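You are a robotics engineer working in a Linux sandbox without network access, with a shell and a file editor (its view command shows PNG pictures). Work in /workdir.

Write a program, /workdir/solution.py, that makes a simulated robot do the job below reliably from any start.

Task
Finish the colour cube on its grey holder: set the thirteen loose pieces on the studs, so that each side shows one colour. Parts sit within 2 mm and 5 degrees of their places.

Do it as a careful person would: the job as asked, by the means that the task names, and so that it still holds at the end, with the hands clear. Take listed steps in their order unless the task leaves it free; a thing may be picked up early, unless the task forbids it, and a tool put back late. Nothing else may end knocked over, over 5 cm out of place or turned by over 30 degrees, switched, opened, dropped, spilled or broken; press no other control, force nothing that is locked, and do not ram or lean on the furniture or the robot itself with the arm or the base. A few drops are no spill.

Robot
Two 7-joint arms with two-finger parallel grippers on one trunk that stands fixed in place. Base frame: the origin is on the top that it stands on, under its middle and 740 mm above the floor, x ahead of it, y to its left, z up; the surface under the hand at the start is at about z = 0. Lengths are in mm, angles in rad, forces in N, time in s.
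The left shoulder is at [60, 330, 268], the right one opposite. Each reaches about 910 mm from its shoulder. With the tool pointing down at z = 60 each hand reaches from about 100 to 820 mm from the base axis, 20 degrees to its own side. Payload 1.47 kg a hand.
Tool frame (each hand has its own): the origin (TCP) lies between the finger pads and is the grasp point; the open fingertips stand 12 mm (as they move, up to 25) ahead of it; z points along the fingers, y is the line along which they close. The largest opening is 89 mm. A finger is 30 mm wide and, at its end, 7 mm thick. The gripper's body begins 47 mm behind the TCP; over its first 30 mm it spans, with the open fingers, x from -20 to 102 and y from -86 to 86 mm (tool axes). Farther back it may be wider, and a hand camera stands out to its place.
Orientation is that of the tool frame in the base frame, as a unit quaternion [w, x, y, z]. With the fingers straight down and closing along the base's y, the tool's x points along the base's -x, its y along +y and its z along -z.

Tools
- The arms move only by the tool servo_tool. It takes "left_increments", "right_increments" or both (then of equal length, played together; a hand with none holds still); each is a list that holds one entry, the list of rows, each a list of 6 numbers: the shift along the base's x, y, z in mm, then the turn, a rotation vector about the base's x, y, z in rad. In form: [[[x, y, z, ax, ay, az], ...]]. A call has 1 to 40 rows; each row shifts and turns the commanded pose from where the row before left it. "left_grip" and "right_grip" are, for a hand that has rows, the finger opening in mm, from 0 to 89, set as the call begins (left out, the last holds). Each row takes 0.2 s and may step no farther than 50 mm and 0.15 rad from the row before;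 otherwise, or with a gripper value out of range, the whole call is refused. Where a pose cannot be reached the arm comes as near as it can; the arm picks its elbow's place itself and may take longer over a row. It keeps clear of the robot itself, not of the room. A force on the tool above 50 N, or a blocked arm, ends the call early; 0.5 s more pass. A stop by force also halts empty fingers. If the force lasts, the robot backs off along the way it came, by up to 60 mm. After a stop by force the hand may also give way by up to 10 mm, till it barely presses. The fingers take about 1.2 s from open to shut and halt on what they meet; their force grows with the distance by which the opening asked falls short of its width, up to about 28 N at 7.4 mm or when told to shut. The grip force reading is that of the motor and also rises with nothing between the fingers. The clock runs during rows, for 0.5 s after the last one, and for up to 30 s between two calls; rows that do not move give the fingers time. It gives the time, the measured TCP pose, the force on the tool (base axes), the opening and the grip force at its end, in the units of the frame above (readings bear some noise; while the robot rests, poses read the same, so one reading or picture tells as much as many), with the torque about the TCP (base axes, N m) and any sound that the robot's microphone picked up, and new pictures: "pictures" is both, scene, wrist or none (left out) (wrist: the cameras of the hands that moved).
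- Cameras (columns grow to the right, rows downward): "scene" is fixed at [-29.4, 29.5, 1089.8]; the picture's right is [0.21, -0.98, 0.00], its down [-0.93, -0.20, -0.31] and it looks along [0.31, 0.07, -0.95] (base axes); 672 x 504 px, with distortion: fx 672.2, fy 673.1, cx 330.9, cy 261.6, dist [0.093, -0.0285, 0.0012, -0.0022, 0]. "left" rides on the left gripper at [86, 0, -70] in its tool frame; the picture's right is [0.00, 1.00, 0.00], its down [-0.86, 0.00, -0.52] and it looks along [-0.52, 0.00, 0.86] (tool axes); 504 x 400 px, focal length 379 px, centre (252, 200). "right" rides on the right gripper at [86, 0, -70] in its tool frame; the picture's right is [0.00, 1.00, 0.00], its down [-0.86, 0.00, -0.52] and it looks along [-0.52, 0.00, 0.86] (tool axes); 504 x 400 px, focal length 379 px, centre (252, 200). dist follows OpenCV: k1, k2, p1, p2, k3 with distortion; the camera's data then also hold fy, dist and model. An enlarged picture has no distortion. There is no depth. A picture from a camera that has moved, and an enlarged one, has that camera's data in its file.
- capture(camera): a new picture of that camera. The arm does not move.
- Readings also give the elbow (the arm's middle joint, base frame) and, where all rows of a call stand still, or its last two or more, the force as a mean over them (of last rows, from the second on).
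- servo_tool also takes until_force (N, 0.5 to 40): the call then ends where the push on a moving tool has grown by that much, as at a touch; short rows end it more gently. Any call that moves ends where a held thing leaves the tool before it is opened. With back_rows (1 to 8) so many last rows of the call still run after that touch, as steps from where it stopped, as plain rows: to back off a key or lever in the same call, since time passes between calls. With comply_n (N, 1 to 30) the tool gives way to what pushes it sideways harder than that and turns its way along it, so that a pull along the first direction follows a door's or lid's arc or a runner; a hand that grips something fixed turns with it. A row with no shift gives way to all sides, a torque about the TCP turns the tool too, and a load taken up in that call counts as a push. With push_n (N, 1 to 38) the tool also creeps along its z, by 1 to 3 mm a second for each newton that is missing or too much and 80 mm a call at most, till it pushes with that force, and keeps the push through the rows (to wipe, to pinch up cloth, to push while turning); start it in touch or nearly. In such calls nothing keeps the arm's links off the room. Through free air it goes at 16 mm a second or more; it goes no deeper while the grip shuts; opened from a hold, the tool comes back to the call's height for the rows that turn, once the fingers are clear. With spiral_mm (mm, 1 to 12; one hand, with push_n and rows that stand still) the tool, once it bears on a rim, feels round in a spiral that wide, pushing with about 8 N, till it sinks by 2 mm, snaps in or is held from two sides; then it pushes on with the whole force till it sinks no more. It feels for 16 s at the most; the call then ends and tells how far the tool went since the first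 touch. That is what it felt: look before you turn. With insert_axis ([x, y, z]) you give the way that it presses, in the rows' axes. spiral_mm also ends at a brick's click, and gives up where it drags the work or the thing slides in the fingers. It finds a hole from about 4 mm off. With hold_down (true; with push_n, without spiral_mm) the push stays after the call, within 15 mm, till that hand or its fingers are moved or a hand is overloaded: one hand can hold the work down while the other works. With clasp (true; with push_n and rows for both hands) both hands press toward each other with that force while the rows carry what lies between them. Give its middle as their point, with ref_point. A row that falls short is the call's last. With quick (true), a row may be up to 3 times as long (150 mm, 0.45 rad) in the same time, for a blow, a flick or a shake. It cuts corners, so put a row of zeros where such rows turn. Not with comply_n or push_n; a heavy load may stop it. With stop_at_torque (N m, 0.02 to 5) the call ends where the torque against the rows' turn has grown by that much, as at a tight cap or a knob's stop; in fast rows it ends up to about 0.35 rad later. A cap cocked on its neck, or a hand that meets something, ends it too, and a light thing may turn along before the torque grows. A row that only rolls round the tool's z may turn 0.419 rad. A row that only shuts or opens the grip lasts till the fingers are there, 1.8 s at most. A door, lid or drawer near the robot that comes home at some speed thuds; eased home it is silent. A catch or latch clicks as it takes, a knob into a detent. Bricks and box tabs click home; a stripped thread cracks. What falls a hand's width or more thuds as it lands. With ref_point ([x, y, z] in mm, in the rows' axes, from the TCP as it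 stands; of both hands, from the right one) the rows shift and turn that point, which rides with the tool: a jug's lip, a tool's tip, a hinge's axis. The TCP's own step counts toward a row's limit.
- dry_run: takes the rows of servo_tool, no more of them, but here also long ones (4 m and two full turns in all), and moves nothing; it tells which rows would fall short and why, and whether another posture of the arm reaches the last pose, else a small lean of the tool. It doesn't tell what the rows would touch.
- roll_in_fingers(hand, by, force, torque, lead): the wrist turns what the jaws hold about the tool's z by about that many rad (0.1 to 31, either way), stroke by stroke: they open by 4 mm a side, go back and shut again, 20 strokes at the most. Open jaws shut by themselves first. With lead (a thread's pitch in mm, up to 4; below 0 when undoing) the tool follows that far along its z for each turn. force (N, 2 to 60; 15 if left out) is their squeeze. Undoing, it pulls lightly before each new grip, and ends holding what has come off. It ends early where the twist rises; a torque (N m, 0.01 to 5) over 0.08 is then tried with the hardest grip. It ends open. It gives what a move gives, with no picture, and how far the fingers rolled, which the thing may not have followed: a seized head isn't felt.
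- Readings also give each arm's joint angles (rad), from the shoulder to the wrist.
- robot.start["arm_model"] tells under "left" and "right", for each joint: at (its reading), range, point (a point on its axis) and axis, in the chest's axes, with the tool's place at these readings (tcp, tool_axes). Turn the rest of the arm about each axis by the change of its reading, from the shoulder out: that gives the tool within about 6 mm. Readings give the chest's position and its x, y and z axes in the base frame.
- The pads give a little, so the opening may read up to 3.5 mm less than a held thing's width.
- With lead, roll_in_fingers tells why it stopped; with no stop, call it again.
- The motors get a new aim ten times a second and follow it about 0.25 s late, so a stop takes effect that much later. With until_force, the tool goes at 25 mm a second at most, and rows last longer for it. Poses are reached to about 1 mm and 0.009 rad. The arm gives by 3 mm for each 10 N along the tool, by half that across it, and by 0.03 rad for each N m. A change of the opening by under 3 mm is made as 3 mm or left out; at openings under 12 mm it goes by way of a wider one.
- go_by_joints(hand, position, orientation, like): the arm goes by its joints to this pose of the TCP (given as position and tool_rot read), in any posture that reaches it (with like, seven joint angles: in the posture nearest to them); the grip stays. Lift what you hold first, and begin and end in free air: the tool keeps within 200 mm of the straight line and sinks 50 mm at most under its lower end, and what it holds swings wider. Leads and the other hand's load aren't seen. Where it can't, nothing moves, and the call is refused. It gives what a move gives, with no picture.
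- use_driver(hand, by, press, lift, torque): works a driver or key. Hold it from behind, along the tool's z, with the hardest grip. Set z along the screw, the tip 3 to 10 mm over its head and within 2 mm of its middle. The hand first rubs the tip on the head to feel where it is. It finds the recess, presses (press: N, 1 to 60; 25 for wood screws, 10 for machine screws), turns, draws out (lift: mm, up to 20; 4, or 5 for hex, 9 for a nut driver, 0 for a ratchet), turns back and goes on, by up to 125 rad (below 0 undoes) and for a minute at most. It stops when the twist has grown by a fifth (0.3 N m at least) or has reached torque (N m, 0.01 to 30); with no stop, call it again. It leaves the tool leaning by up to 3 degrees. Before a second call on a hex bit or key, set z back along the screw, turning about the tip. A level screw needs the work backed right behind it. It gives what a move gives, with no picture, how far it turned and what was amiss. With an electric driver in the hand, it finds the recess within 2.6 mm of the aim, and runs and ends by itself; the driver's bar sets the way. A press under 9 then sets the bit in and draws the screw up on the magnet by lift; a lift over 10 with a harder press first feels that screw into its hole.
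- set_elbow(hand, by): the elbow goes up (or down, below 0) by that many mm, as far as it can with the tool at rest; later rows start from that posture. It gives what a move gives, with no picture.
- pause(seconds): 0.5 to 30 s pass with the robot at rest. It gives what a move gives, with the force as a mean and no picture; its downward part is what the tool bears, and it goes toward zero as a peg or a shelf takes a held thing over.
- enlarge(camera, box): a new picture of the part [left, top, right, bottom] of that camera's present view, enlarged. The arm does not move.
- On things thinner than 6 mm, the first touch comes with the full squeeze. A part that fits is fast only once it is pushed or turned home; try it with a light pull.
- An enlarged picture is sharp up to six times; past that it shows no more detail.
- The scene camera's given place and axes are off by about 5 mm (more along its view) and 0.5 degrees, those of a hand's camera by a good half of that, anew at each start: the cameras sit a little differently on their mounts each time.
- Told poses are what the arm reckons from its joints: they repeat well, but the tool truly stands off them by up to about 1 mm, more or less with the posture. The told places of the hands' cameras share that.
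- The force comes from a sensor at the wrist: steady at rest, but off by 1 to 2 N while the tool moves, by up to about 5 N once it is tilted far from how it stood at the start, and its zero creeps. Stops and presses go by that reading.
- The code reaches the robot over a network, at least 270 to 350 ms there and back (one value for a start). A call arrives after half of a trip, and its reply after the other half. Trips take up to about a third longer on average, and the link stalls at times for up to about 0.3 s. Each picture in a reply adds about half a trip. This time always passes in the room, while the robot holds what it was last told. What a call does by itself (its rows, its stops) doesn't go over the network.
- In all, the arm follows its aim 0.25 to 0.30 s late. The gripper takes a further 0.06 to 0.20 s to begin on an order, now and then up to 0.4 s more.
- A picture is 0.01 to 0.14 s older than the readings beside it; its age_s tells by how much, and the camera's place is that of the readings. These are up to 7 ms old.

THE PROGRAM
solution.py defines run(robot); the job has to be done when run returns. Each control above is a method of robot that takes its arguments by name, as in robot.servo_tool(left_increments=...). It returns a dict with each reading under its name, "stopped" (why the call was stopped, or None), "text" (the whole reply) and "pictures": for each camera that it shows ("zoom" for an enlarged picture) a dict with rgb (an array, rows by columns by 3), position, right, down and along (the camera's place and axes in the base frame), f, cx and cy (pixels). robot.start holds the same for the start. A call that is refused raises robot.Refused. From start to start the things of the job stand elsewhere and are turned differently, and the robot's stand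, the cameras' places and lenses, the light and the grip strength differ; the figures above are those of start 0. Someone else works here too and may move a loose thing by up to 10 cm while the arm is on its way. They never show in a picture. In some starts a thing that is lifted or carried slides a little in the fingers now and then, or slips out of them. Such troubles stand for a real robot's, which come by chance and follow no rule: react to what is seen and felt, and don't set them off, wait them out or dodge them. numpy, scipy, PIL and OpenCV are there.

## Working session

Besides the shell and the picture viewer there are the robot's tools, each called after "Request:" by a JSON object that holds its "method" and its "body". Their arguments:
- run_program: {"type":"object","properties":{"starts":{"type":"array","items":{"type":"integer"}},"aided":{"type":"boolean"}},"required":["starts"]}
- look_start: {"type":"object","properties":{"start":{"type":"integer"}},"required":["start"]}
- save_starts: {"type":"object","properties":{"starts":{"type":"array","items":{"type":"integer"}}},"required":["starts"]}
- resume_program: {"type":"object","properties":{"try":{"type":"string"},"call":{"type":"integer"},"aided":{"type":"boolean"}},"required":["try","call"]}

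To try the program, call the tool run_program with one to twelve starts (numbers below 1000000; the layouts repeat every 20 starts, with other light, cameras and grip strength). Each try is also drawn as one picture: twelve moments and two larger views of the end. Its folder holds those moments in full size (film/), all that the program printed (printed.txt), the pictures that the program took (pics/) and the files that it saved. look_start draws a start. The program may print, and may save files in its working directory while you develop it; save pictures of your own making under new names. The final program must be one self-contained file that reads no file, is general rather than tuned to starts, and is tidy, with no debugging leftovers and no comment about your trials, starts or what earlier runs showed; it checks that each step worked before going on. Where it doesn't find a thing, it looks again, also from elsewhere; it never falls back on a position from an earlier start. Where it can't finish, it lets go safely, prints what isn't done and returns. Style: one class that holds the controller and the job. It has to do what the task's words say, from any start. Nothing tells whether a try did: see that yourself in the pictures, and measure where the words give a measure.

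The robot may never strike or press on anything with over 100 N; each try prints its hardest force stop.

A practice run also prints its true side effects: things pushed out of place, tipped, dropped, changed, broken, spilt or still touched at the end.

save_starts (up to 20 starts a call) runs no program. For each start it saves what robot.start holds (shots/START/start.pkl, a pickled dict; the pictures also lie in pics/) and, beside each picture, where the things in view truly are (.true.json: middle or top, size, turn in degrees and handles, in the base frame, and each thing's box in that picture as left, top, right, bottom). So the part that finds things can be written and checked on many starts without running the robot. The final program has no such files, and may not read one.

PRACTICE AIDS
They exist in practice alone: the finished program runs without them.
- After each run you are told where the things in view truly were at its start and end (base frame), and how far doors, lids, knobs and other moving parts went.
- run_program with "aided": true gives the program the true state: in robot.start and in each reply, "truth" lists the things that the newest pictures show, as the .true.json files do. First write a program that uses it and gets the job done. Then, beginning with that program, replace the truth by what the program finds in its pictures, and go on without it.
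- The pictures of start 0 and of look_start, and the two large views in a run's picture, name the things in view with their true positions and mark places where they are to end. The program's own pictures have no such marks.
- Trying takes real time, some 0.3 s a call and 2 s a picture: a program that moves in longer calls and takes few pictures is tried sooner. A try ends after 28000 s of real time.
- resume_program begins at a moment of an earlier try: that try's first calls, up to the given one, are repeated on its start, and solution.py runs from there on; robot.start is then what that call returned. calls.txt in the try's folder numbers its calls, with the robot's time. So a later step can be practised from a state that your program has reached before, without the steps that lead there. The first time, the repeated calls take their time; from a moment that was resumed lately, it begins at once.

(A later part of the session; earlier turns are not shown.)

Request:
{"method": "run_program", "body": {"starts": [0,1,3,4,5,7,8,9], "aided": true}}

```text
start 0: the program ran to its end; ended at 1187 s after 900 calls; force stops 0; side effects: none; picture: runs/010_start0/film.png
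truly, at the start (base frame, mm): studded piece middle [311.0, -48.0, 17.0], turned -98.0 degrees; studded piece middle [191.0, 179.0, 17.0], turned -126.0 degrees; studded piece middle [395.0, -46.0, 17.0], turned -90.0 degrees; studded piece middle [199.0, 258.0, 17.0], turned -97.0 degrees; plain piece middle [158.0, -17.0, 12.0], turned 147.0 degrees; edge piece middle [314.0, 409.0, 12.0], turned 108.0 degrees; edge piece middle [367.0, 215.0, 12.0], turned -174.0 degrees; edge piece middle [445.0, 94.0, 12.0], turned 74.0 degrees; edge piece middle [278.0, 484.0, 12.0], turned 1.0 degrees; corner piece middle [333.0, -193.0, 12.0], turned -87.0 degrees; corner piece middle [206.0, 37.0, 12.0], turned 26.0 degrees; corner piece middle [523.0, -196.0, 12.0], turned -1.0 degrees; corner piece middle [463.0, -14.0, 12.0], turned 169.0 degrees; cube leaflet middle [633.0, 90.0, 133.0], turned -90.0 degrees; tennis ball middle [513.0, 383.0, 33.0], turned 62.0 degrees
truly, at the end (base frame, mm): studded piece middle [404.0, -36.0, 17.0], turned -92.0 degrees; studded piece middle [260.0, -117.0, 17.0], turned -134.0 degrees; studded piece middle [405.0, 291.0, 17.0], turned -96.0 degrees; studded piece middle [358.0, -116.0, 17.0], turned -144.0 degrees; plain piece middle [158.0, -17.0, 12.0], turned 147.0 degrees; edge piece middle [308.0, 292.0, 12.0], turned 171.0 degrees; edge piece middle [367.0, 215.0, 12.0], turned -174.0 degrees; edge piece middle [445.0, 94.0, 12.0], turned 74.0 degrees; edge piece middle [278.0, 484.0, 12.0], turned 1.0 degrees; corner piece middle [333.0, -193.0, 12.0], turned -87.0 degrees; corner piece middle [206.0, 37.0, 12.0], turned 26.0 degrees; corner piece middle [523.0, -196.0, 12.0], turned -1.0 degrees; corner piece middle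 [463.0, -14.0, 12.0], turned 169.0 degrees; tennis ball middle [513.0, 383.0, 33.0], turned 62.0 degrees; fan shell middle [297.0, -510.0, 11.0], turned -87.0 degrees; fan rotor middle [434.0, -585.0, 10.0], turned -90.0 degrees
[356 457] pick (None, 'right', 0, (0, 0)) [191.7 181.5  34.5] True
[363 472] set_down [ 262.7 -112.9   80.6] True
[457 598] pick (None, 'left', 3, (0, 0)) [314.5 405.8  34.5] True
[464 612] set_down [312.5 291.6  78.8] True
[553 747] pick (None, 'left', 0, (0, 0)) [400.9 -46.   34.1] True
[560 762] set_down [407.8 291.   78.6] True
[648 894] pick (None, 'left', 2, (0, 0)) [312.4 -51.6  34.2] False
[898 1182] EXC gave up on (1, 1, 1)
[900 1187] END open [(1, 1, 1), (1, -1, 1), (-1, -1, 1), (-1, 1, 1), (0, 0, 2), (1, 0, 2), (-1, 0, 2), (0, 1, 2), (0, -1, 2), (1, 1, 2), (1, -1, 2), (-1, -1, 2), (-1, 1, 2)] pics 490 real 1396

start 1: the program ran to its end; ended at 1465 s after 891 calls; force stops 0; side effects: none; picture: runs/010_start1/film.png
truly, at the start (base frame, mm): studded piece middle [340.0, 265.0, 17.0], turned 178.0 degrees; studded piece middle [330.0, -11.0, 17.0], turned 61.0 degrees; studded piece middle [175.0, -422.0, 17.0], turned 75.0 degrees; studded piece middle [249.0, 88.0, 17.0], turned -123.0 degrees; plain piece middle [202.0, -199.0, 12.0], turned 145.0 degrees; edge piece middle [252.0, -36.0, 12.0], turned 75.0 degrees; edge piece middle [428.0, 18.0, 12.0], turned -134.0 degrees; edge piece middle [346.0, -466.0, 12.0], turned -174.0 degrees; edge piece middle [476.0, -132.0, 12.0], turned 59.0 degrees; corner piece middle [349.0, -259.0, 12.0], turned -40.0 degrees; corner piece middle [306.0, 136.0, 12.0], turned 169.0 degrees; corner piece middle [282.0, -180.0, 12.0], turned 5.0 degrees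; corner piece middle [191.0, -291.0, 12.0], turned -159.0 degrees; tennis ball middle [532.0, 159.0, 33.0], turned 108.0 degrees; cube leaflet middle [633.0, -110.0, 133.0], turned -90.0 degrees
truly, at the end (base frame, mm): studded piece middle [236.0, 53.0, 17.0], turned 32.0 degrees; studded piece middle [331.0, 54.0, 17.0], turned -46.0 degrees; studded piece middle [285.0, -332.0, 17.0], turned 89.0 degrees; studded piece middle [402.0, 100.0, 17.0], turned -34.0 degrees; plain piece middle [380.0, 196.0, 12.0], turned -163.0 degrees; edge piece middle [252.0, -36.0, 12.0], turned 75.0 degrees; edge piece middle [428.0, 18.0, 12.0], turned -134.0 degrees; edge piece middle [346.0, -466.0, 12.0], turned -174.0 degrees; edge piece middle [476.0, -132.0, 12.0], turned 59.0 degrees; corner piece middle [349.0, -259.0, 12.0], turned -40.0 degrees; corner piece middle [306.0, 136.0, 12.0], turned 169.0 degrees; corner piece middle [282.0, -180.0, 12.0], turned 5.0 degrees; corner piece middle [191.0, -291.0, 12.0], turned -159.0 degrees; tennis ball middle [532.0, 159.0, 33.0], turned 108.0 degrees
[420 724] pick (None, 'left', 0, (0, 0)) [343.8 273.   33.9] True
[427 740] set_down [238.4  49.5  79. ] True
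[516 873] pick (None, 'left', 3, (0.35, 0.35)) [ 200.4 -199.3   33.7] True
[519 880] STOP ['move', 'set_down', 'fill'] [352.0, 148.7, 142.1] stopped in row 18 (left hand): the arm was blocked (forearm on somethi
[525 892] set_down [361.7 191.1  77.1] True
[630 1071] pick (None, 'right', 3, (-0.35, -0.35)) [ 185.2 -425.5   31.5] True
[637 1084] set_down [ 310.7 -331.4   74.6] True
[889 1460] EXC gave up on (1, 1, 1)
[891 1465] END open [(1, 1, 1), (1, -1, 1), (-1, -1, 1), (-1, 1, 1), (0, 0, 2), (1, 0, 2), (-1, 0, 2), (0, 1, 2), (0, -1, 2), (1, 1, 2), (1, -1, 2), (-1, -1, 2), (-1, 1, 2)] pics 470 real 1781

start 3: the program ran to its end; ended at 1241 s after 826 calls; force stops 0; side effects: none; picture: runs/010_start3/film.png
truly, at the start (base frame, mm): studded piece middle [191.0, 96.0, 17.0], turned 31.0 degrees; studded piece middle [238.0, -135.0, 17.0], turned 40.0 degrees; studded piece middle [307.0, 243.0, 17.0], turned 140.0 degrees; plain piece middle [384.0, -109.0, 12.0], turned -79.0 degrees; edge piece middle [457.0, -7.0, 12.0], turned 103.0 degrees; edge piece middle [244.0, -59.0, 12.0], turned 50.0 degrees; edge piece middle [386.0, -178.0, 12.0], turned -126.0 degrees; edge piece middle [256.0, 95.0, 12.0], turned -24.0 degrees; corner piece middle [352.0, -296.0, 12.0], turned -107.0 degrees; corner piece middle [413.0, 143.0, 12.0], turned 48.0 degrees; corner piece middle [435.0, -203.0, 12.0], turned -58.0 degrees; corner piece middle [411.0, -26.0, 12.0], turned 21.0 degrees; cube leaflet middle [617.0, -69.0, 133.0], turned -94.0 degrees; tennis ball middle [489.0, 322.0, 33.0], turned 77.0 degrees
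truly, at the end (base frame, mm): studded piece middle [364.0, 15.0, 59.0], turned -90.0 degrees; studded piece middle [314.0, -35.0, 59.0], turned -90.0 degrees; studded piece middle [314.0, 15.0, 59.0], turned -90.0 degrees; plain piece middle [339.0, -10.0, 80.0], turned 90.0 degrees; edge piece middle [364.0, -10.0, 80.0], turned -90.0 degrees; edge piece middle [314.0, -10.0, 80.0], turned -91.0 degrees; edge piece middle [339.0, 15.0, 80.0], turned -90.0 degrees; edge piece middle [198.0, 140.0, 12.0], turned -19.0 degrees; corner piece middle [352.0, -296.0, 12.0], turned -107.0 degrees; corner piece middle [413.0, 143.0, 12.0], turned 48.0 degrees; tennis ball middle [489.0, 322.0, 33.0], turned 77.0 degrees; fan shell middle [297.0, -610.0, 11.0], turned -87.0 degrees
[215 363] STOP ['move', 'place', 'fill'] [308.2, 191.6, 123.5] stopped in row 11 (left hand): the held thing left the tool; the comma
[215 363] place (-1, 1, 1) False
[216 364] lose [307.8 191.8 145.1] None
[305 536] place (0, 1, 2) False
[312 550] set_down [ 332.1 -188.3   86.9] True
[336 592] pick ((0, -1, 2), 'right', 1, None) [253.3  97.5  41.9] False
[340 598] pick ((0, -1, 2), 'right', 0, None) [254.5  94.7  42.1] False
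[824 1236] EXC gave up on (0, -1, 2)
[826 1240] END open [(0, -1, 2), (1, 1, 2), (1, -1, 2), (-1, -1, 2), (-1, 1, 2)] pics 359 real 1325

start 4: the program ran to its end; ended at 1139 s after 859 calls; force stops 0; side effects: none; picture: runs/010_start4/film.png
truly, at the start (base frame, mm): studded piece middle [219.0, -68.0, 17.0], turned 119.0 degrees; studded piece middle [269.0, -411.0, 17.0], turned -87.0 degrees; studded piece middle [342.0, -162.0, 17.0], turned -32.0 degrees; plain piece middle [432.0, 32.0, 12.0], turned 123.0 degrees; edge piece middle [384.0, 115.0, 12.0], turned 79.0 degrees; edge piece middle [412.0, -336.0, 12.0], turned 75.0 degrees; edge piece middle [336.0, -209.0, 12.0], turned -78.0 degrees; edge piece middle [411.0, -154.0, 12.0], turned 168.0 degrees; corner piece middle [338.0, 60.0, 12.0], turned -120.0 degrees; corner piece middle [454.0, 282.0, 12.0], turned -115.0 degrees; corner piece middle [286.0, -232.0, 12.0], turned 20.0 degrees; cube leaflet middle [588.0, -99.0, 133.0], turned -89.0 degrees; fan motor middle [419.0, -640.0, 11.0], turned -90.0 degrees; fan shell middle [297.0, -660.0, 11.0], turned -87.0 degrees; fan rotor middle [434.0, -735.0, 10.0], turned -90.0 degrees; tennis ball middle [558.0, 258.0, 33.0], turned 70.0 degrees
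truly, at the end (base frame, mm): studded piece middle [428.0, -236.0, 17.0], turned 54.0 degrees; studded piece middle [333.0, -309.0, 17.0], turned -85.0 degrees; studded piece middle [236.0, -308.0, 17.0], turned -83.0 degrees; studded piece middle [236.0, -164.0, 17.0], turned -7.0 degrees; plain piece middle [432.0, 32.0, 12.0], turned 123.0 degrees; edge piece middle [384.0, 115.0, 12.0], turned 79.0 degrees; edge piece middle [412.0, -336.0, 12.0], turned 75.0 degrees; edge piece middle [336.0, -209.0, 12.0], turned -78.0 degrees; edge piece middle [411.0, -154.0, 12.0], turned 168.0 degrees; corner piece middle [338.0, 60.0, 12.0], turned -120.0 degrees; corner piece middle [454.0, 282.0, 12.0], turned -115.0 degrees; corner piece middle [296.0, 151.0, 12.0], turned -109.0 degrees; corner piece middle [286.0, -232.0, 12.0], turned 20.0 degrees; tennis ball middle [558.0, 258.0, 33.0], turned 70.0 degrees; cube leaflet middle [588.0, -99.0, 133.0], turned -89.0 degrees
[197 281] set_down [ 336.6 -308.8   80.1] True
[292 412] pick (None, 'right', 1, (0, 0)) [218.6 -65.   34.3] True
[299 427] set_down [ 429.4 -232.8   79.1] True
[393 545] pick (None, 'right', 0, (0.35, 0.35)) [ 339.2 -165.2   34.2] True
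[400 560] set_down [ 234.2 -183.3   78.1] True
[499 688] pick (None, 'right', 0, (-0.35, -0.35)) [ 278.3 -410.2   31.4] True
[506 701] set_down [ 262.2 -305.5   74.7] True
[857 1133] EXC gave up on (1, 1, 1)
[859 1139] END open [(1, 1, 1), (1, -1, 1), (-1, -1, 1), (-1, 1, 1), (0, 0, 2), (1, 0, 2), (-1, 0, 2), (0, 1, 2), (0, -1, 2), (1, 1, 2), (1, -1, 2), (-1, -1, 2), (-1, 1, 2)] pics 450 real 1351

start 5: the program ran to its end; ended at 615 s after 360 calls; force stops 0; side effects: none; picture: runs/010_start5/film.png
truly, at the start (base frame, mm): studded piece middle [269.0, 93.0, 17.0], turned -165.0 degrees; studded piece middle [474.0, 22.0, 17.0], turned -134.0 degrees; studded piece middle [149.0, 47.0, 17.0], turned -172.0 degrees; studded piece middle [335.0, 219.0, 17.0], turned -132.0 degrees; plain piece middle [223.0, -132.0, 12.0], turned -134.0 degrees; edge piece middle [436.0, -50.0, 12.0], turned -127.0 degrees; edge piece middle [311.0, -143.0, 12.0], turned -12.0 degrees; edge piece middle [463.0, -104.0, 12.0], turned 144.0 degrees; edge piece middle [474.0, 167.0, 12.0], turned -62.0 degrees; corner piece middle [380.0, -322.0, 12.0], turned 55.0 degrees; corner piece middle [408.0, -107.0, 12.0], turned 3.0 degrees; corner piece middle [342.0, 143.0, 12.0], turned 174.0 degrees; corner piece middle [318.0, 297.0, 12.0], turned 21.0 degrees; tennis ball middle [486.0, 310.0, 33.0], turned 68.0 degrees; cube leaflet middle [634.0, 7.0, 133.0], turned -90.0 degrees
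truly, at the end (base frame, mm): studded piece middle [364.0, 15.0, 59.0], turned -90.0 degrees; studded piece middle [364.0, -35.0, 59.0], turned -90.0 degrees; studded piece middle [314.0, -35.0, 59.0], turned -90.0 degrees; studded piece middle [314.0, 15.0, 59.0], turned -90.0 degrees; plain piece middle [339.0, -10.0, 80.0], turned 0.0 degrees; edge piece middle [364.0, -10.0, 80.0], turned -90.0 degrees; edge piece middle [314.0, -10.0, 80.0], turned -90.0 degrees; edge piece middle [339.0, 15.0, 80.0], turned -90.0 degrees; edge piece middle [339.0, -35.0, 80.0], turned -90.0 degrees; corner piece middle [364.0, 15.0, 80.0], turned -89.0 degrees; corner piece middle [364.0, -35.0, 80.0], turned -90.0 degrees; corner piece middle [314.0, -35.0, 80.0], turned -89.0 degrees; corner piece middle [314.0, 15.0, 80.0], turned -90.0 degrees; tennis ball middle [486.0, 310.0, 33.0], turned 68.0 degrees; fan motor middle [419.0, -590.0, 11.0], turned -90.0 degrees; fan shell middle [297.0, -610.0, 11.0], turned -87.0 degrees
[125 191] pick ((1, -1, 1), 'left', 3, None) [476.5  20.2  41.8] False
[264 436] place (0, -1, 2) False
[271 450] set_down [379.7 219.5  86.6] True
[360 615] END open [] pics 117 real 377

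start 7: the program ran to its end; ended at 1252 s after 915 calls; force stops 0; side effects: none; picture: runs/010_start7/film.png
truly, at the start (base frame, mm): studded piece middle [103.0, 25.0, 17.0], turned 127.0 degrees; studded piece middle [349.0, -147.0, 17.0], turned -35.0 degrees; studded piece middle [418.0, -252.0, 17.0], turned -12.0 degrees; studded piece middle [376.0, -80.0, 17.0], turned -86.0 degrees; plain piece middle [310.0, -70.0, 12.0], turned 34.0 degrees; edge piece middle [367.0, 172.0, 12.0], turned -113.0 degrees; edge piece middle [434.0, -105.0, 12.0], turned 116.0 degrees; edge piece middle [238.0, 158.0, 12.0], turned 130.0 degrees; corner piece middle [317.0, 222.0, 12.0], turned -24.0 degrees; corner piece middle [437.0, 67.0, 12.0], turned -66.0 degrees; corner piece middle [226.0, -85.0, 12.0], turned -54.0 degrees; cube leaflet middle [580.0, 47.0, 133.0], turned -89.0 degrees; tennis ball middle [504.0, 375.0, 33.0], turned 55.0 degrees
truly, at the end (base frame, mm): studded piece middle [236.0, 245.0, 17.0], turned 66.0 degrees; studded piece middle [333.0, -163.0, 17.0], turned -149.0 degrees; studded piece middle [333.0, -261.0, 17.0], turned 105.0 degrees; studded piece middle [309.0, 315.0, 17.0], turned 86.0 degrees; plain piece middle [310.0, -70.0, 12.0], turned 34.0 degrees; edge piece middle [367.0, 172.0, 12.0], turned -113.0 degrees; edge piece middle [434.0, -105.0, 12.0], turned 116.0 degrees; edge piece middle [233.0, -182.0, 12.0], turned 25.0 degrees; edge piece middle [238.0, 158.0, 12.0], turned 130.0 degrees; corner piece middle [317.0, 222.0, 12.0], turned -24.0 degrees; corner piece middle [437.0, 67.0, 12.0], turned -66.0 degrees; corner piece middle [245.0, -312.0, 12.0], turned -58.0 degrees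; corner piece middle [226.0, -85.0, 12.0], turned -54.0 degrees; tennis ball middle [504.0, 375.0, 33.0], turned 55.0 degrees; fan motor middle [369.0, -540.0, 11.0], turned -90.0 degrees; fan shell middle [247.0, -560.0, 11.0], turned -87.0 degrees
[236 325] set_down [239.4 243.1 104.2] True
[334 486] pick (None, 'left', 2, (0, 0)) [371.7 -80.4  33.8] True
[341 503] set_down [312.2 314.5  77.9] True
[462 661] pick (None, 'right', 1, (0, 0)) [ 345.2 -142.3   33.8] True
[469 677] set_down [ 335.9 -160.7   78.8] True
[575 824] pick (None, 'right', 2, (0, 0)) [ 417.6 -254.4   33.6] True
[582 839] set_down [ 336.1 -259.5   80.5] True
[913 1246] EXC gave up on (1, 1, 1)
[915 1252] END open [(1, 1, 1), (1, -1, 1), (-1, -1, 1), (-1, 1, 1), (0, 0, 2), (1, 0, 2), (-1, 0, 2), (0, 1, 2), (0, -1, 2), (1, 1, 2), (1, -1, 2), (-1, -1, 2), (-1, 1, 2)] pics 503 real 1422

start 8: the program ran to its end; ended at 1210 s after 822 calls; force stops 0; side effects: none; picture: runs/010_start8/film.png
truly, at the start (base frame, mm): studded piece middle [342.0, 345.0, 17.0], turned 134.0 degrees; studded piece middle [316.0, 126.0, 17.0], turned 89.0 degrees; studded piece middle [444.0, -25.0, 17.0], turned -149.0 degrees; studded piece middle [449.0, 25.0, 17.0], turned -124.0 degrees; plain piece middle [506.0, -27.0, 12.0], turned 8.0 degrees; edge piece middle [404.0, 148.0, 12.0], turned -6.0 degrees; edge piece middle [234.0, -163.0, 12.0], turned 126.0 degrees; edge piece middle [145.0, 18.0, 12.0], turned -54.0 degrees; edge piece middle [331.0, 242.0, 12.0], turned 94.0 degrees; corner piece middle [432.0, 79.0, 12.0], turned 166.0 degrees; corner piece middle [137.0, 116.0, 12.0], turned -11.0 degrees; corner piece middle [162.0, -269.0, 12.0], turned 139.0 degrees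; corner piece middle [441.0, 266.0, 12.0], turned -14.0 degrees; tennis ball middle [491.0, 340.0, 33.0], turned 79.0 degrees; cube leaflet middle [633.0, -10.0, 133.0], turned -90.0 degrees
truly, at the end (base frame, mm): studded piece middle [237.0, 99.0, 17.0], turned 127.0 degrees; studded piece middle [333.0, 146.0, 17.0], turned -34.0 degrees; studded piece middle [332.0, -188.0, 17.0], turned -152.0 degrees; studded piece middle [261.0, 194.0, 17.0], turned 146.0 degrees; plain piece middle [506.0, -27.0, 12.0], turned 8.0 degrees; edge piece middle [404.0, 148.0, 12.0], turned -6.0 degrees; edge piece middle [234.0, -163.0, 12.0], turned 126.0 degrees; edge piece middle [145.0, 18.0, 12.0], turned -54.0 degrees; edge piece middle [331.0, 242.0, 12.0], turned 94.0 degrees; corner piece middle [432.0, 79.0, 12.0], turned 166.0 degrees; corner piece middle [137.0, 116.0, 12.0], turned -11.0 degrees; corner piece middle [162.0, -269.0, 12.0], turned 139.0 degrees; corner piece middle [441.0, 266.0, 12.0], turned -14.0 degrees; tennis ball middle [491.0, 340.0, 33.0], turned 79.0 degrees; fan motor middle [419.0, -590.0, 11.0], turned -90.0 degrees; fan shell middle [297.0, -610.0, 11.0], turned -87.0 degrees
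[277 426] pick (None, 'left', 1, (0, 0)) [317.8 131.2  34. ] True
[284 442] set_down [335.6 144.6  78.1] True
[380 576] pick (None, 'left', 3, (0, 0)) [344.5 344.3  34.2] True
[387 591] set_down [239.2  97.5  80.1] True
[478 725] pick (None, 'left', 2, (0, 0)) [140.6  16.8  34.1] False
[567 856] pick (None, 'right', 0, (0, 0)) [444.9 -21.5  34.3] True
[574 871] set_down [ 335.3 -186.3   78.5] True
[820 1204] EXC gave up on (1, 1, 1)
[822 1210] END open [(1, 1, 1), (1, -1, 1), (-1, -1, 1), (-1, 1, 1), (0, 0, 2), (1, 0, 2), (-1, 0, 2), (0, 1, 2), (0, -1, 2), (1, 1, 2), (1, -1, 2), (-1, -1, 2), (-1, 1, 2)] pics 413 real 1391

start 9: the program ran to its end; ended at 1304 s after 926 calls; force stops 0; side effects: none; picture: runs/010_start9/film.png
truly, at the start (base frame, mm): studded piece middle [359.0, 45.0, 17.0], turned 36.0 degrees; studded piece middle [194.0, -336.0, 17.0], turned -58.0 degrees; studded piece middle [417.0, -154.0, 17.0], turned 158.0 degrees; studded piece middle [86.0, -163.0, 17.0], turned -118.0 degrees; plain piece middle [364.0, -299.0, 12.0], turned 111.0 degrees; edge piece middle [268.0, 130.0, 12.0], turned 119.0 degrees; edge piece middle [431.0, 23.0, 12.0], turned 62.0 degrees; edge piece middle [302.0, -292.0, 12.0], turned 149.0 degrees; edge piece middle [149.0, -88.0, 12.0], turned -13.0 degrees; corner piece middle [388.0, -98.0, 12.0], turned -140.0 degrees; corner piece middle [78.0, -68.0, 12.0], turned -56.0 degrees; corner piece middle [188.0, -242.0, 12.0], turned 47.0 degrees; corner piece middle [329.0, -209.0, 12.0], turned -124.0 degrees; tennis ball middle [514.0, 151.0, 33.0], turned 118.0 degrees; cube leaflet middle [583.0, -155.0, 133.0], turned -91.0 degrees
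truly, at the end (base frame, mm): studded piece middle [284.0, -381.0, 17.0], turned -103.0 degrees; studded piece middle [213.0, -428.0, 17.0], turned -132.0 degrees; studded piece middle [442.0, -369.0, 12.0], turned -144.0 degrees; studded piece middle [212.0, -332.0, 17.0], turned 179.0 degrees; plain piece middle [364.0, -299.0, 12.0], turned 111.0 degrees; edge piece middle [268.0, 130.0, 12.0], turned 119.0 degrees; edge piece middle [431.0, 23.0, 12.0], turned 62.0 degrees; edge piece middle [302.0, -292.0, 12.0], turned 149.0 degrees; edge piece middle [149.0, -88.0, 12.0], turned -13.0 degrees; corner piece middle [388.0, -98.0, 12.0], turned -140.0 degrees; corner piece middle [78.0, -68.0, 12.0], turned -56.0 degrees; corner piece middle [188.0, -242.0, 12.0], turned 47.0 degrees; corner piece middle [329.0, -209.0, 12.0], turned -124.0 degrees; cube leaflet middle [583.0, -155.0, 133.0], turned -91.0 degrees; tennis ball middle [514.0, 151.0, 33.0], turned 118.0 degrees
[433 627] pick (None, 'right', 1, (0.7, 0.7)) [ 200.4 -343.4   30.5] True
[440 643] set_down [ 185.4 -458.4   66.2] True
[554 795] pick (None, 'left', 2, (0, 0)) [  82.1 -164.9   33.7] None
[556 795] pick (None, 'left', 1, (0, 0)) [  80.4 -159.5   33.7] None
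[558 795] pick (None, 'left', 3, (0, 0)) [  87.5 -163.2   33.7] None
[565 810] pick (None, 'right', 0, (-0.35, -0.35)) [  89.1 -151.3   31. ] True
[572 824] set_down [ 237.9 -332.4   74.6] True
[924 1299] EXC gave up on (1, 1, 1)
[926 1304] END open [(1, 1, 1), (1, -1, 1), (-1, -1, 1), (-1, 1, 1), (0, 0, 2), (1, 0, 2), (-1, 0, 2), (0, 1, 2), (0, -1, 2), (1, 1, 2), (1, -1, 2), (-1, -1, 2), (-1, 1, 2)] pics 512 real 1470
```

```bash
cd /workdir; for s in 0 1 8; do echo == $s; grep "examine\|observed" runs/010_start$s/trace.txt | cut -c1-170 | head -32 | tail -14; grep palette runs/010_start$s/trace.txt; done
```

```text
== 0
[64 111]   examine [205.3  37.5  12.8] [205.6  37.3  12.5] T,,.,,UU 1.0 corn [ 0.4 -0.3 -0.5] yaw 26.0 tilt 0
[65 111]   examine [ 332.5 -193.2   12.3] [ 333.1 -193.4   12.3] ,K,.,,UU 0.98 corn [-0.1  0.4 -0.3] yaw -87.0 tilt 0
[66 111]   examine [311.1 -47.6  12.6] [311.6 -47.7  12.4] K,.,,,.. 1.0 stud [-0.6 -0.3  4.6] yaw -98.0 tilt 0
[67 111]   examine [446.8  95.3  12.6] [445.9  94.8  12.2] ,.,K,,U 1.0 edge [-0.9 -0.8 -0.2] yaw 74.0 tilt 0
[68 111]   examine [340.8  26.1  12.5] NONE q 0.58 stud [-29.8 -74.1   4.5] yaw -98.0 tilt 0
[68 111] observed 12 known 2 of 13 chance 2.73
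[71 122]   examine [199.1 257.6  12.2] [198.3 257.6  11.9] K,,.,..,.. 1.0 stud [0.7 0.4 5.1] yaw -97.0 tilt 0
[72 122]   examine [367.6 215.6  12. ] [366.8 214.8  11.9] ,P,.,..,UUU 0.96 edge [0.2 0.2 0.1] yaw -174.0 tilt 0
[73 122]   examine [313.8 409.1  12.3] [313.2 409.6  12.5] .,,,.,UU 1.0 edge [ 0.8 -0.6 -0.5] yaw 108.0 tilt 0
[74 122]   examine [278.8 483.2  12.4] [277.9 483.8  12.4] T,,,.,UU 1.0 edge [ 0.1  0.2 -0.4] yaw 1.0 tilt 0
[75 122]   examine [445.9  94.8  12.2] [445.2  94.7  11.9] .,.,K,,UU 0.89 edge [-0.2 -0.7  0.1] yaw 74.0 tilt 0
[76 122]   examine [339.6 153.   12.5] [339.1 152.7  12.5] ,.,,,. 0.92 edge [27.9 62.3 -0.5] yaw -174.0 tilt 0
[76 122] observed 13 known 0 of 13 chance 2.05
[79 130]   examine [366.8 214.8  11.9] [366.  215.   11.9] .,P,.,..,UUUU 1.0 edge [ 1.  -0.   0.1] yaw -174.0 tilt 0
[900 1187] palette [[-64.0, -80.0, 12.0], [-135.0, 9.0, -10.0], [-38.0, -30.0, -92.0], [-25.0, 61.0, 47.0], [-68.0, 20.0, -99.0], [0.0, 0.0, 0.0]]
== 1
[60 100] observed 13 known 2 of 13 chance 4.89
[63 112]   examine [429.1  17.   12.3] [429.4  18.6  12.2] .,,.,,UUU 1.0 edge [-1.4 -0.6 -0.2] yaw -134.0 tilt 0
[64 112]   examine [249.9  88.1  12. ] [248.9  88.3  11.7] K,,,..,.. 1.0 stud [ 0.1 -0.3  5.3] yaw -123.0 tilt 0
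[65 112]   examine [307.9 135.6  12.2] [307.4 136.1  12. ] ,,B,.,UU 1.0 corn [-1.4 -0.1 -0. ] yaw 169.0 tilt 0
[66 112]   examine [331.8 -12.2  11.8] [331.2 -10.7  11.7] T,,,.,... 1.0 stud [-1.2 -0.3  5.3] yaw 61.0 tilt 0
[67 112]   examine [341.3 266.8  12.5] [341.  265.8  12.3] ,,B,K,.. 0.96 stud [-1.  -0.8  4.7] yaw 178.0 tilt 0
[67 112] observed 13 known 2 of 13 chance 4.22
[70 120]   examine [429.4  18.6  12.2] [430.3  17.7  11.9] .,P,..,,UUUU 1.0 edge [-2.3  0.3  0.1] yaw -134.0 tilt 0
[71 120]   examine [253.6 -37.9  11.9] [253.9 -36.8  11.8] ,B,,,UUU 1.0 edge [-1.9  0.8  0.2] yaw 75.0 tilt 0
[72 120]   examine [248.9  88.3  11.7] [250.1  87.8  11.6] K,,.,..,... 1.0 stud [-1.1  0.2  5.4] yaw -123.0 tilt 0
[73 120]   examine [307.4 136.1  12. ] [308.3 135.5  11.6] ,T,BB,.,UUU 1.0 corn [-2.3  0.5  0.4] yaw 169.0 tilt 0
[74 120]   examine [331.2 -10.7  11.7] [332.6 -11.2  11.5] T,B,,.,.... 1.0 stud [-2.6  0.2  5.5] yaw 61.0 tilt 0
[75 120]   examine [ 477.9 -133.8   12.3] [ 478.9 -133.4   12.1] ,..,,,UU 1.0 edge [-2.9  1.4 -0.1] yaw 59.0 tilt 0
[76 120]   examine [ 203.1 -202.1   12.3] [ 203.1 -200.4   12. ] .,.,,,UU 1.0 plai [-1.1  1.4 -0. ] yaw 145.0 tilt 0
[891 1465] palette [[-64.0, -76.0, 12.0], [-126.0, 11.0, -5.0], [-35.0, -29.0, -90.0], [-26.0, 60.0, 47.0], [-54.0, 19.0, -74.0], [0.0, 0.0, 0.0]]
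== 8
[64 112]   examine [450.4  27.8  12.4] [449.5  27.1  12.3] ,,,.,.. 1.0 stud [-0.5 -2.1  4.7] yaw -124.0 tilt 0
[65 112]   examine [138.4 117.8  12.1] [135.8 116.3  12.1] ,,,TT,UU 0.78 corn [ 1.2 -0.3 -0.1] yaw -11.0 tilt 0
[66 112]   examine [408.1 149.4  12.5] [403.4 149.3  12.3] ,.,...,.,UUU 1.0 edge [ 0.6 -1.3 -0.3] yaw -6.0 tilt 0
[67 112]   examine [433.1  81.4  12.4] [431.8  80.8  12.3] ,,B,K,UU 1.0 corn [ 0.2 -1.8 -0.3] yaw 166.0 tilt 0
[68 112]   examine [331.8 244.4  12.6] [329.4 243.5  12.4] .,,,..,UU 1.0 edge [ 1.6 -1.5 -0.4] yaw 94.0 tilt 0
[69 112]   examine [ 235.7 -162.2   12.3] [ 235.4 -163.2   12. ] P,.,,.,UU 1.0 edge [-1.4  0.2 -0. ] yaw 126.0 tilt 0
[70 112]   examine [510.3 -26.2  12.8] [507.1 -25.1  12.7] ,,.,.,UU 1.0 plai [-1.1 -1.9 -0.7] yaw 8.0 tilt 0
[70 112] observed 13 known 3 of 13 chance 4.25
[73 121]   examine [449.5  27.1  12.3] [451.5  28.   11.9] K,P,,.,... 0.98 stud [-2.5 -3.   5.1] yaw -124.0 tilt 0
[74 121]   examine [403.4 149.3  12.3] [405.7 149.8  12. ] B,.,...,.,UUUU 1.0 edge [-1.7 -1.8  0. ] yaw -6.0 tilt 0
[75 121]   examine [431.8  80.8  12.3] [433.9  81.6  12. ] .,.,B,K,UUU 0.96 corn [-1.9 -2.6  0. ] yaw 166.0 tilt 0
[76 121]   examine [329.4 243.5  12.4] [332.1 243.7  12.3] .,T,,..,UUU 0.98 edge [-1.1 -1.7 -0.3] yaw 94.0 tilt 0
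[77 121]   examine [442.  269.   12.4] [441.5 268.1  12. ] ,K,P,,UU 1.0 corn [-0.5 -2.1 -0. ] yaw -14.0 tilt 0
[78 121]   examine [507.1 -25.1  12.7] [508.8 -23.2  12.5] ,.,.,.,UUU 0.95 plai [-2.8 -3.8 -0.5] yaw 8.0 tilt 0
[822 1210] palette [[-64.0, -79.0, 13.0], [-137.0, 13.0, -9.0], [-42.0, -31.0, -94.0], [-24.0, 61.0, 48.0], [-70.0, 20.0, -95.0], [0.0, 0.0, 0.0]]
```

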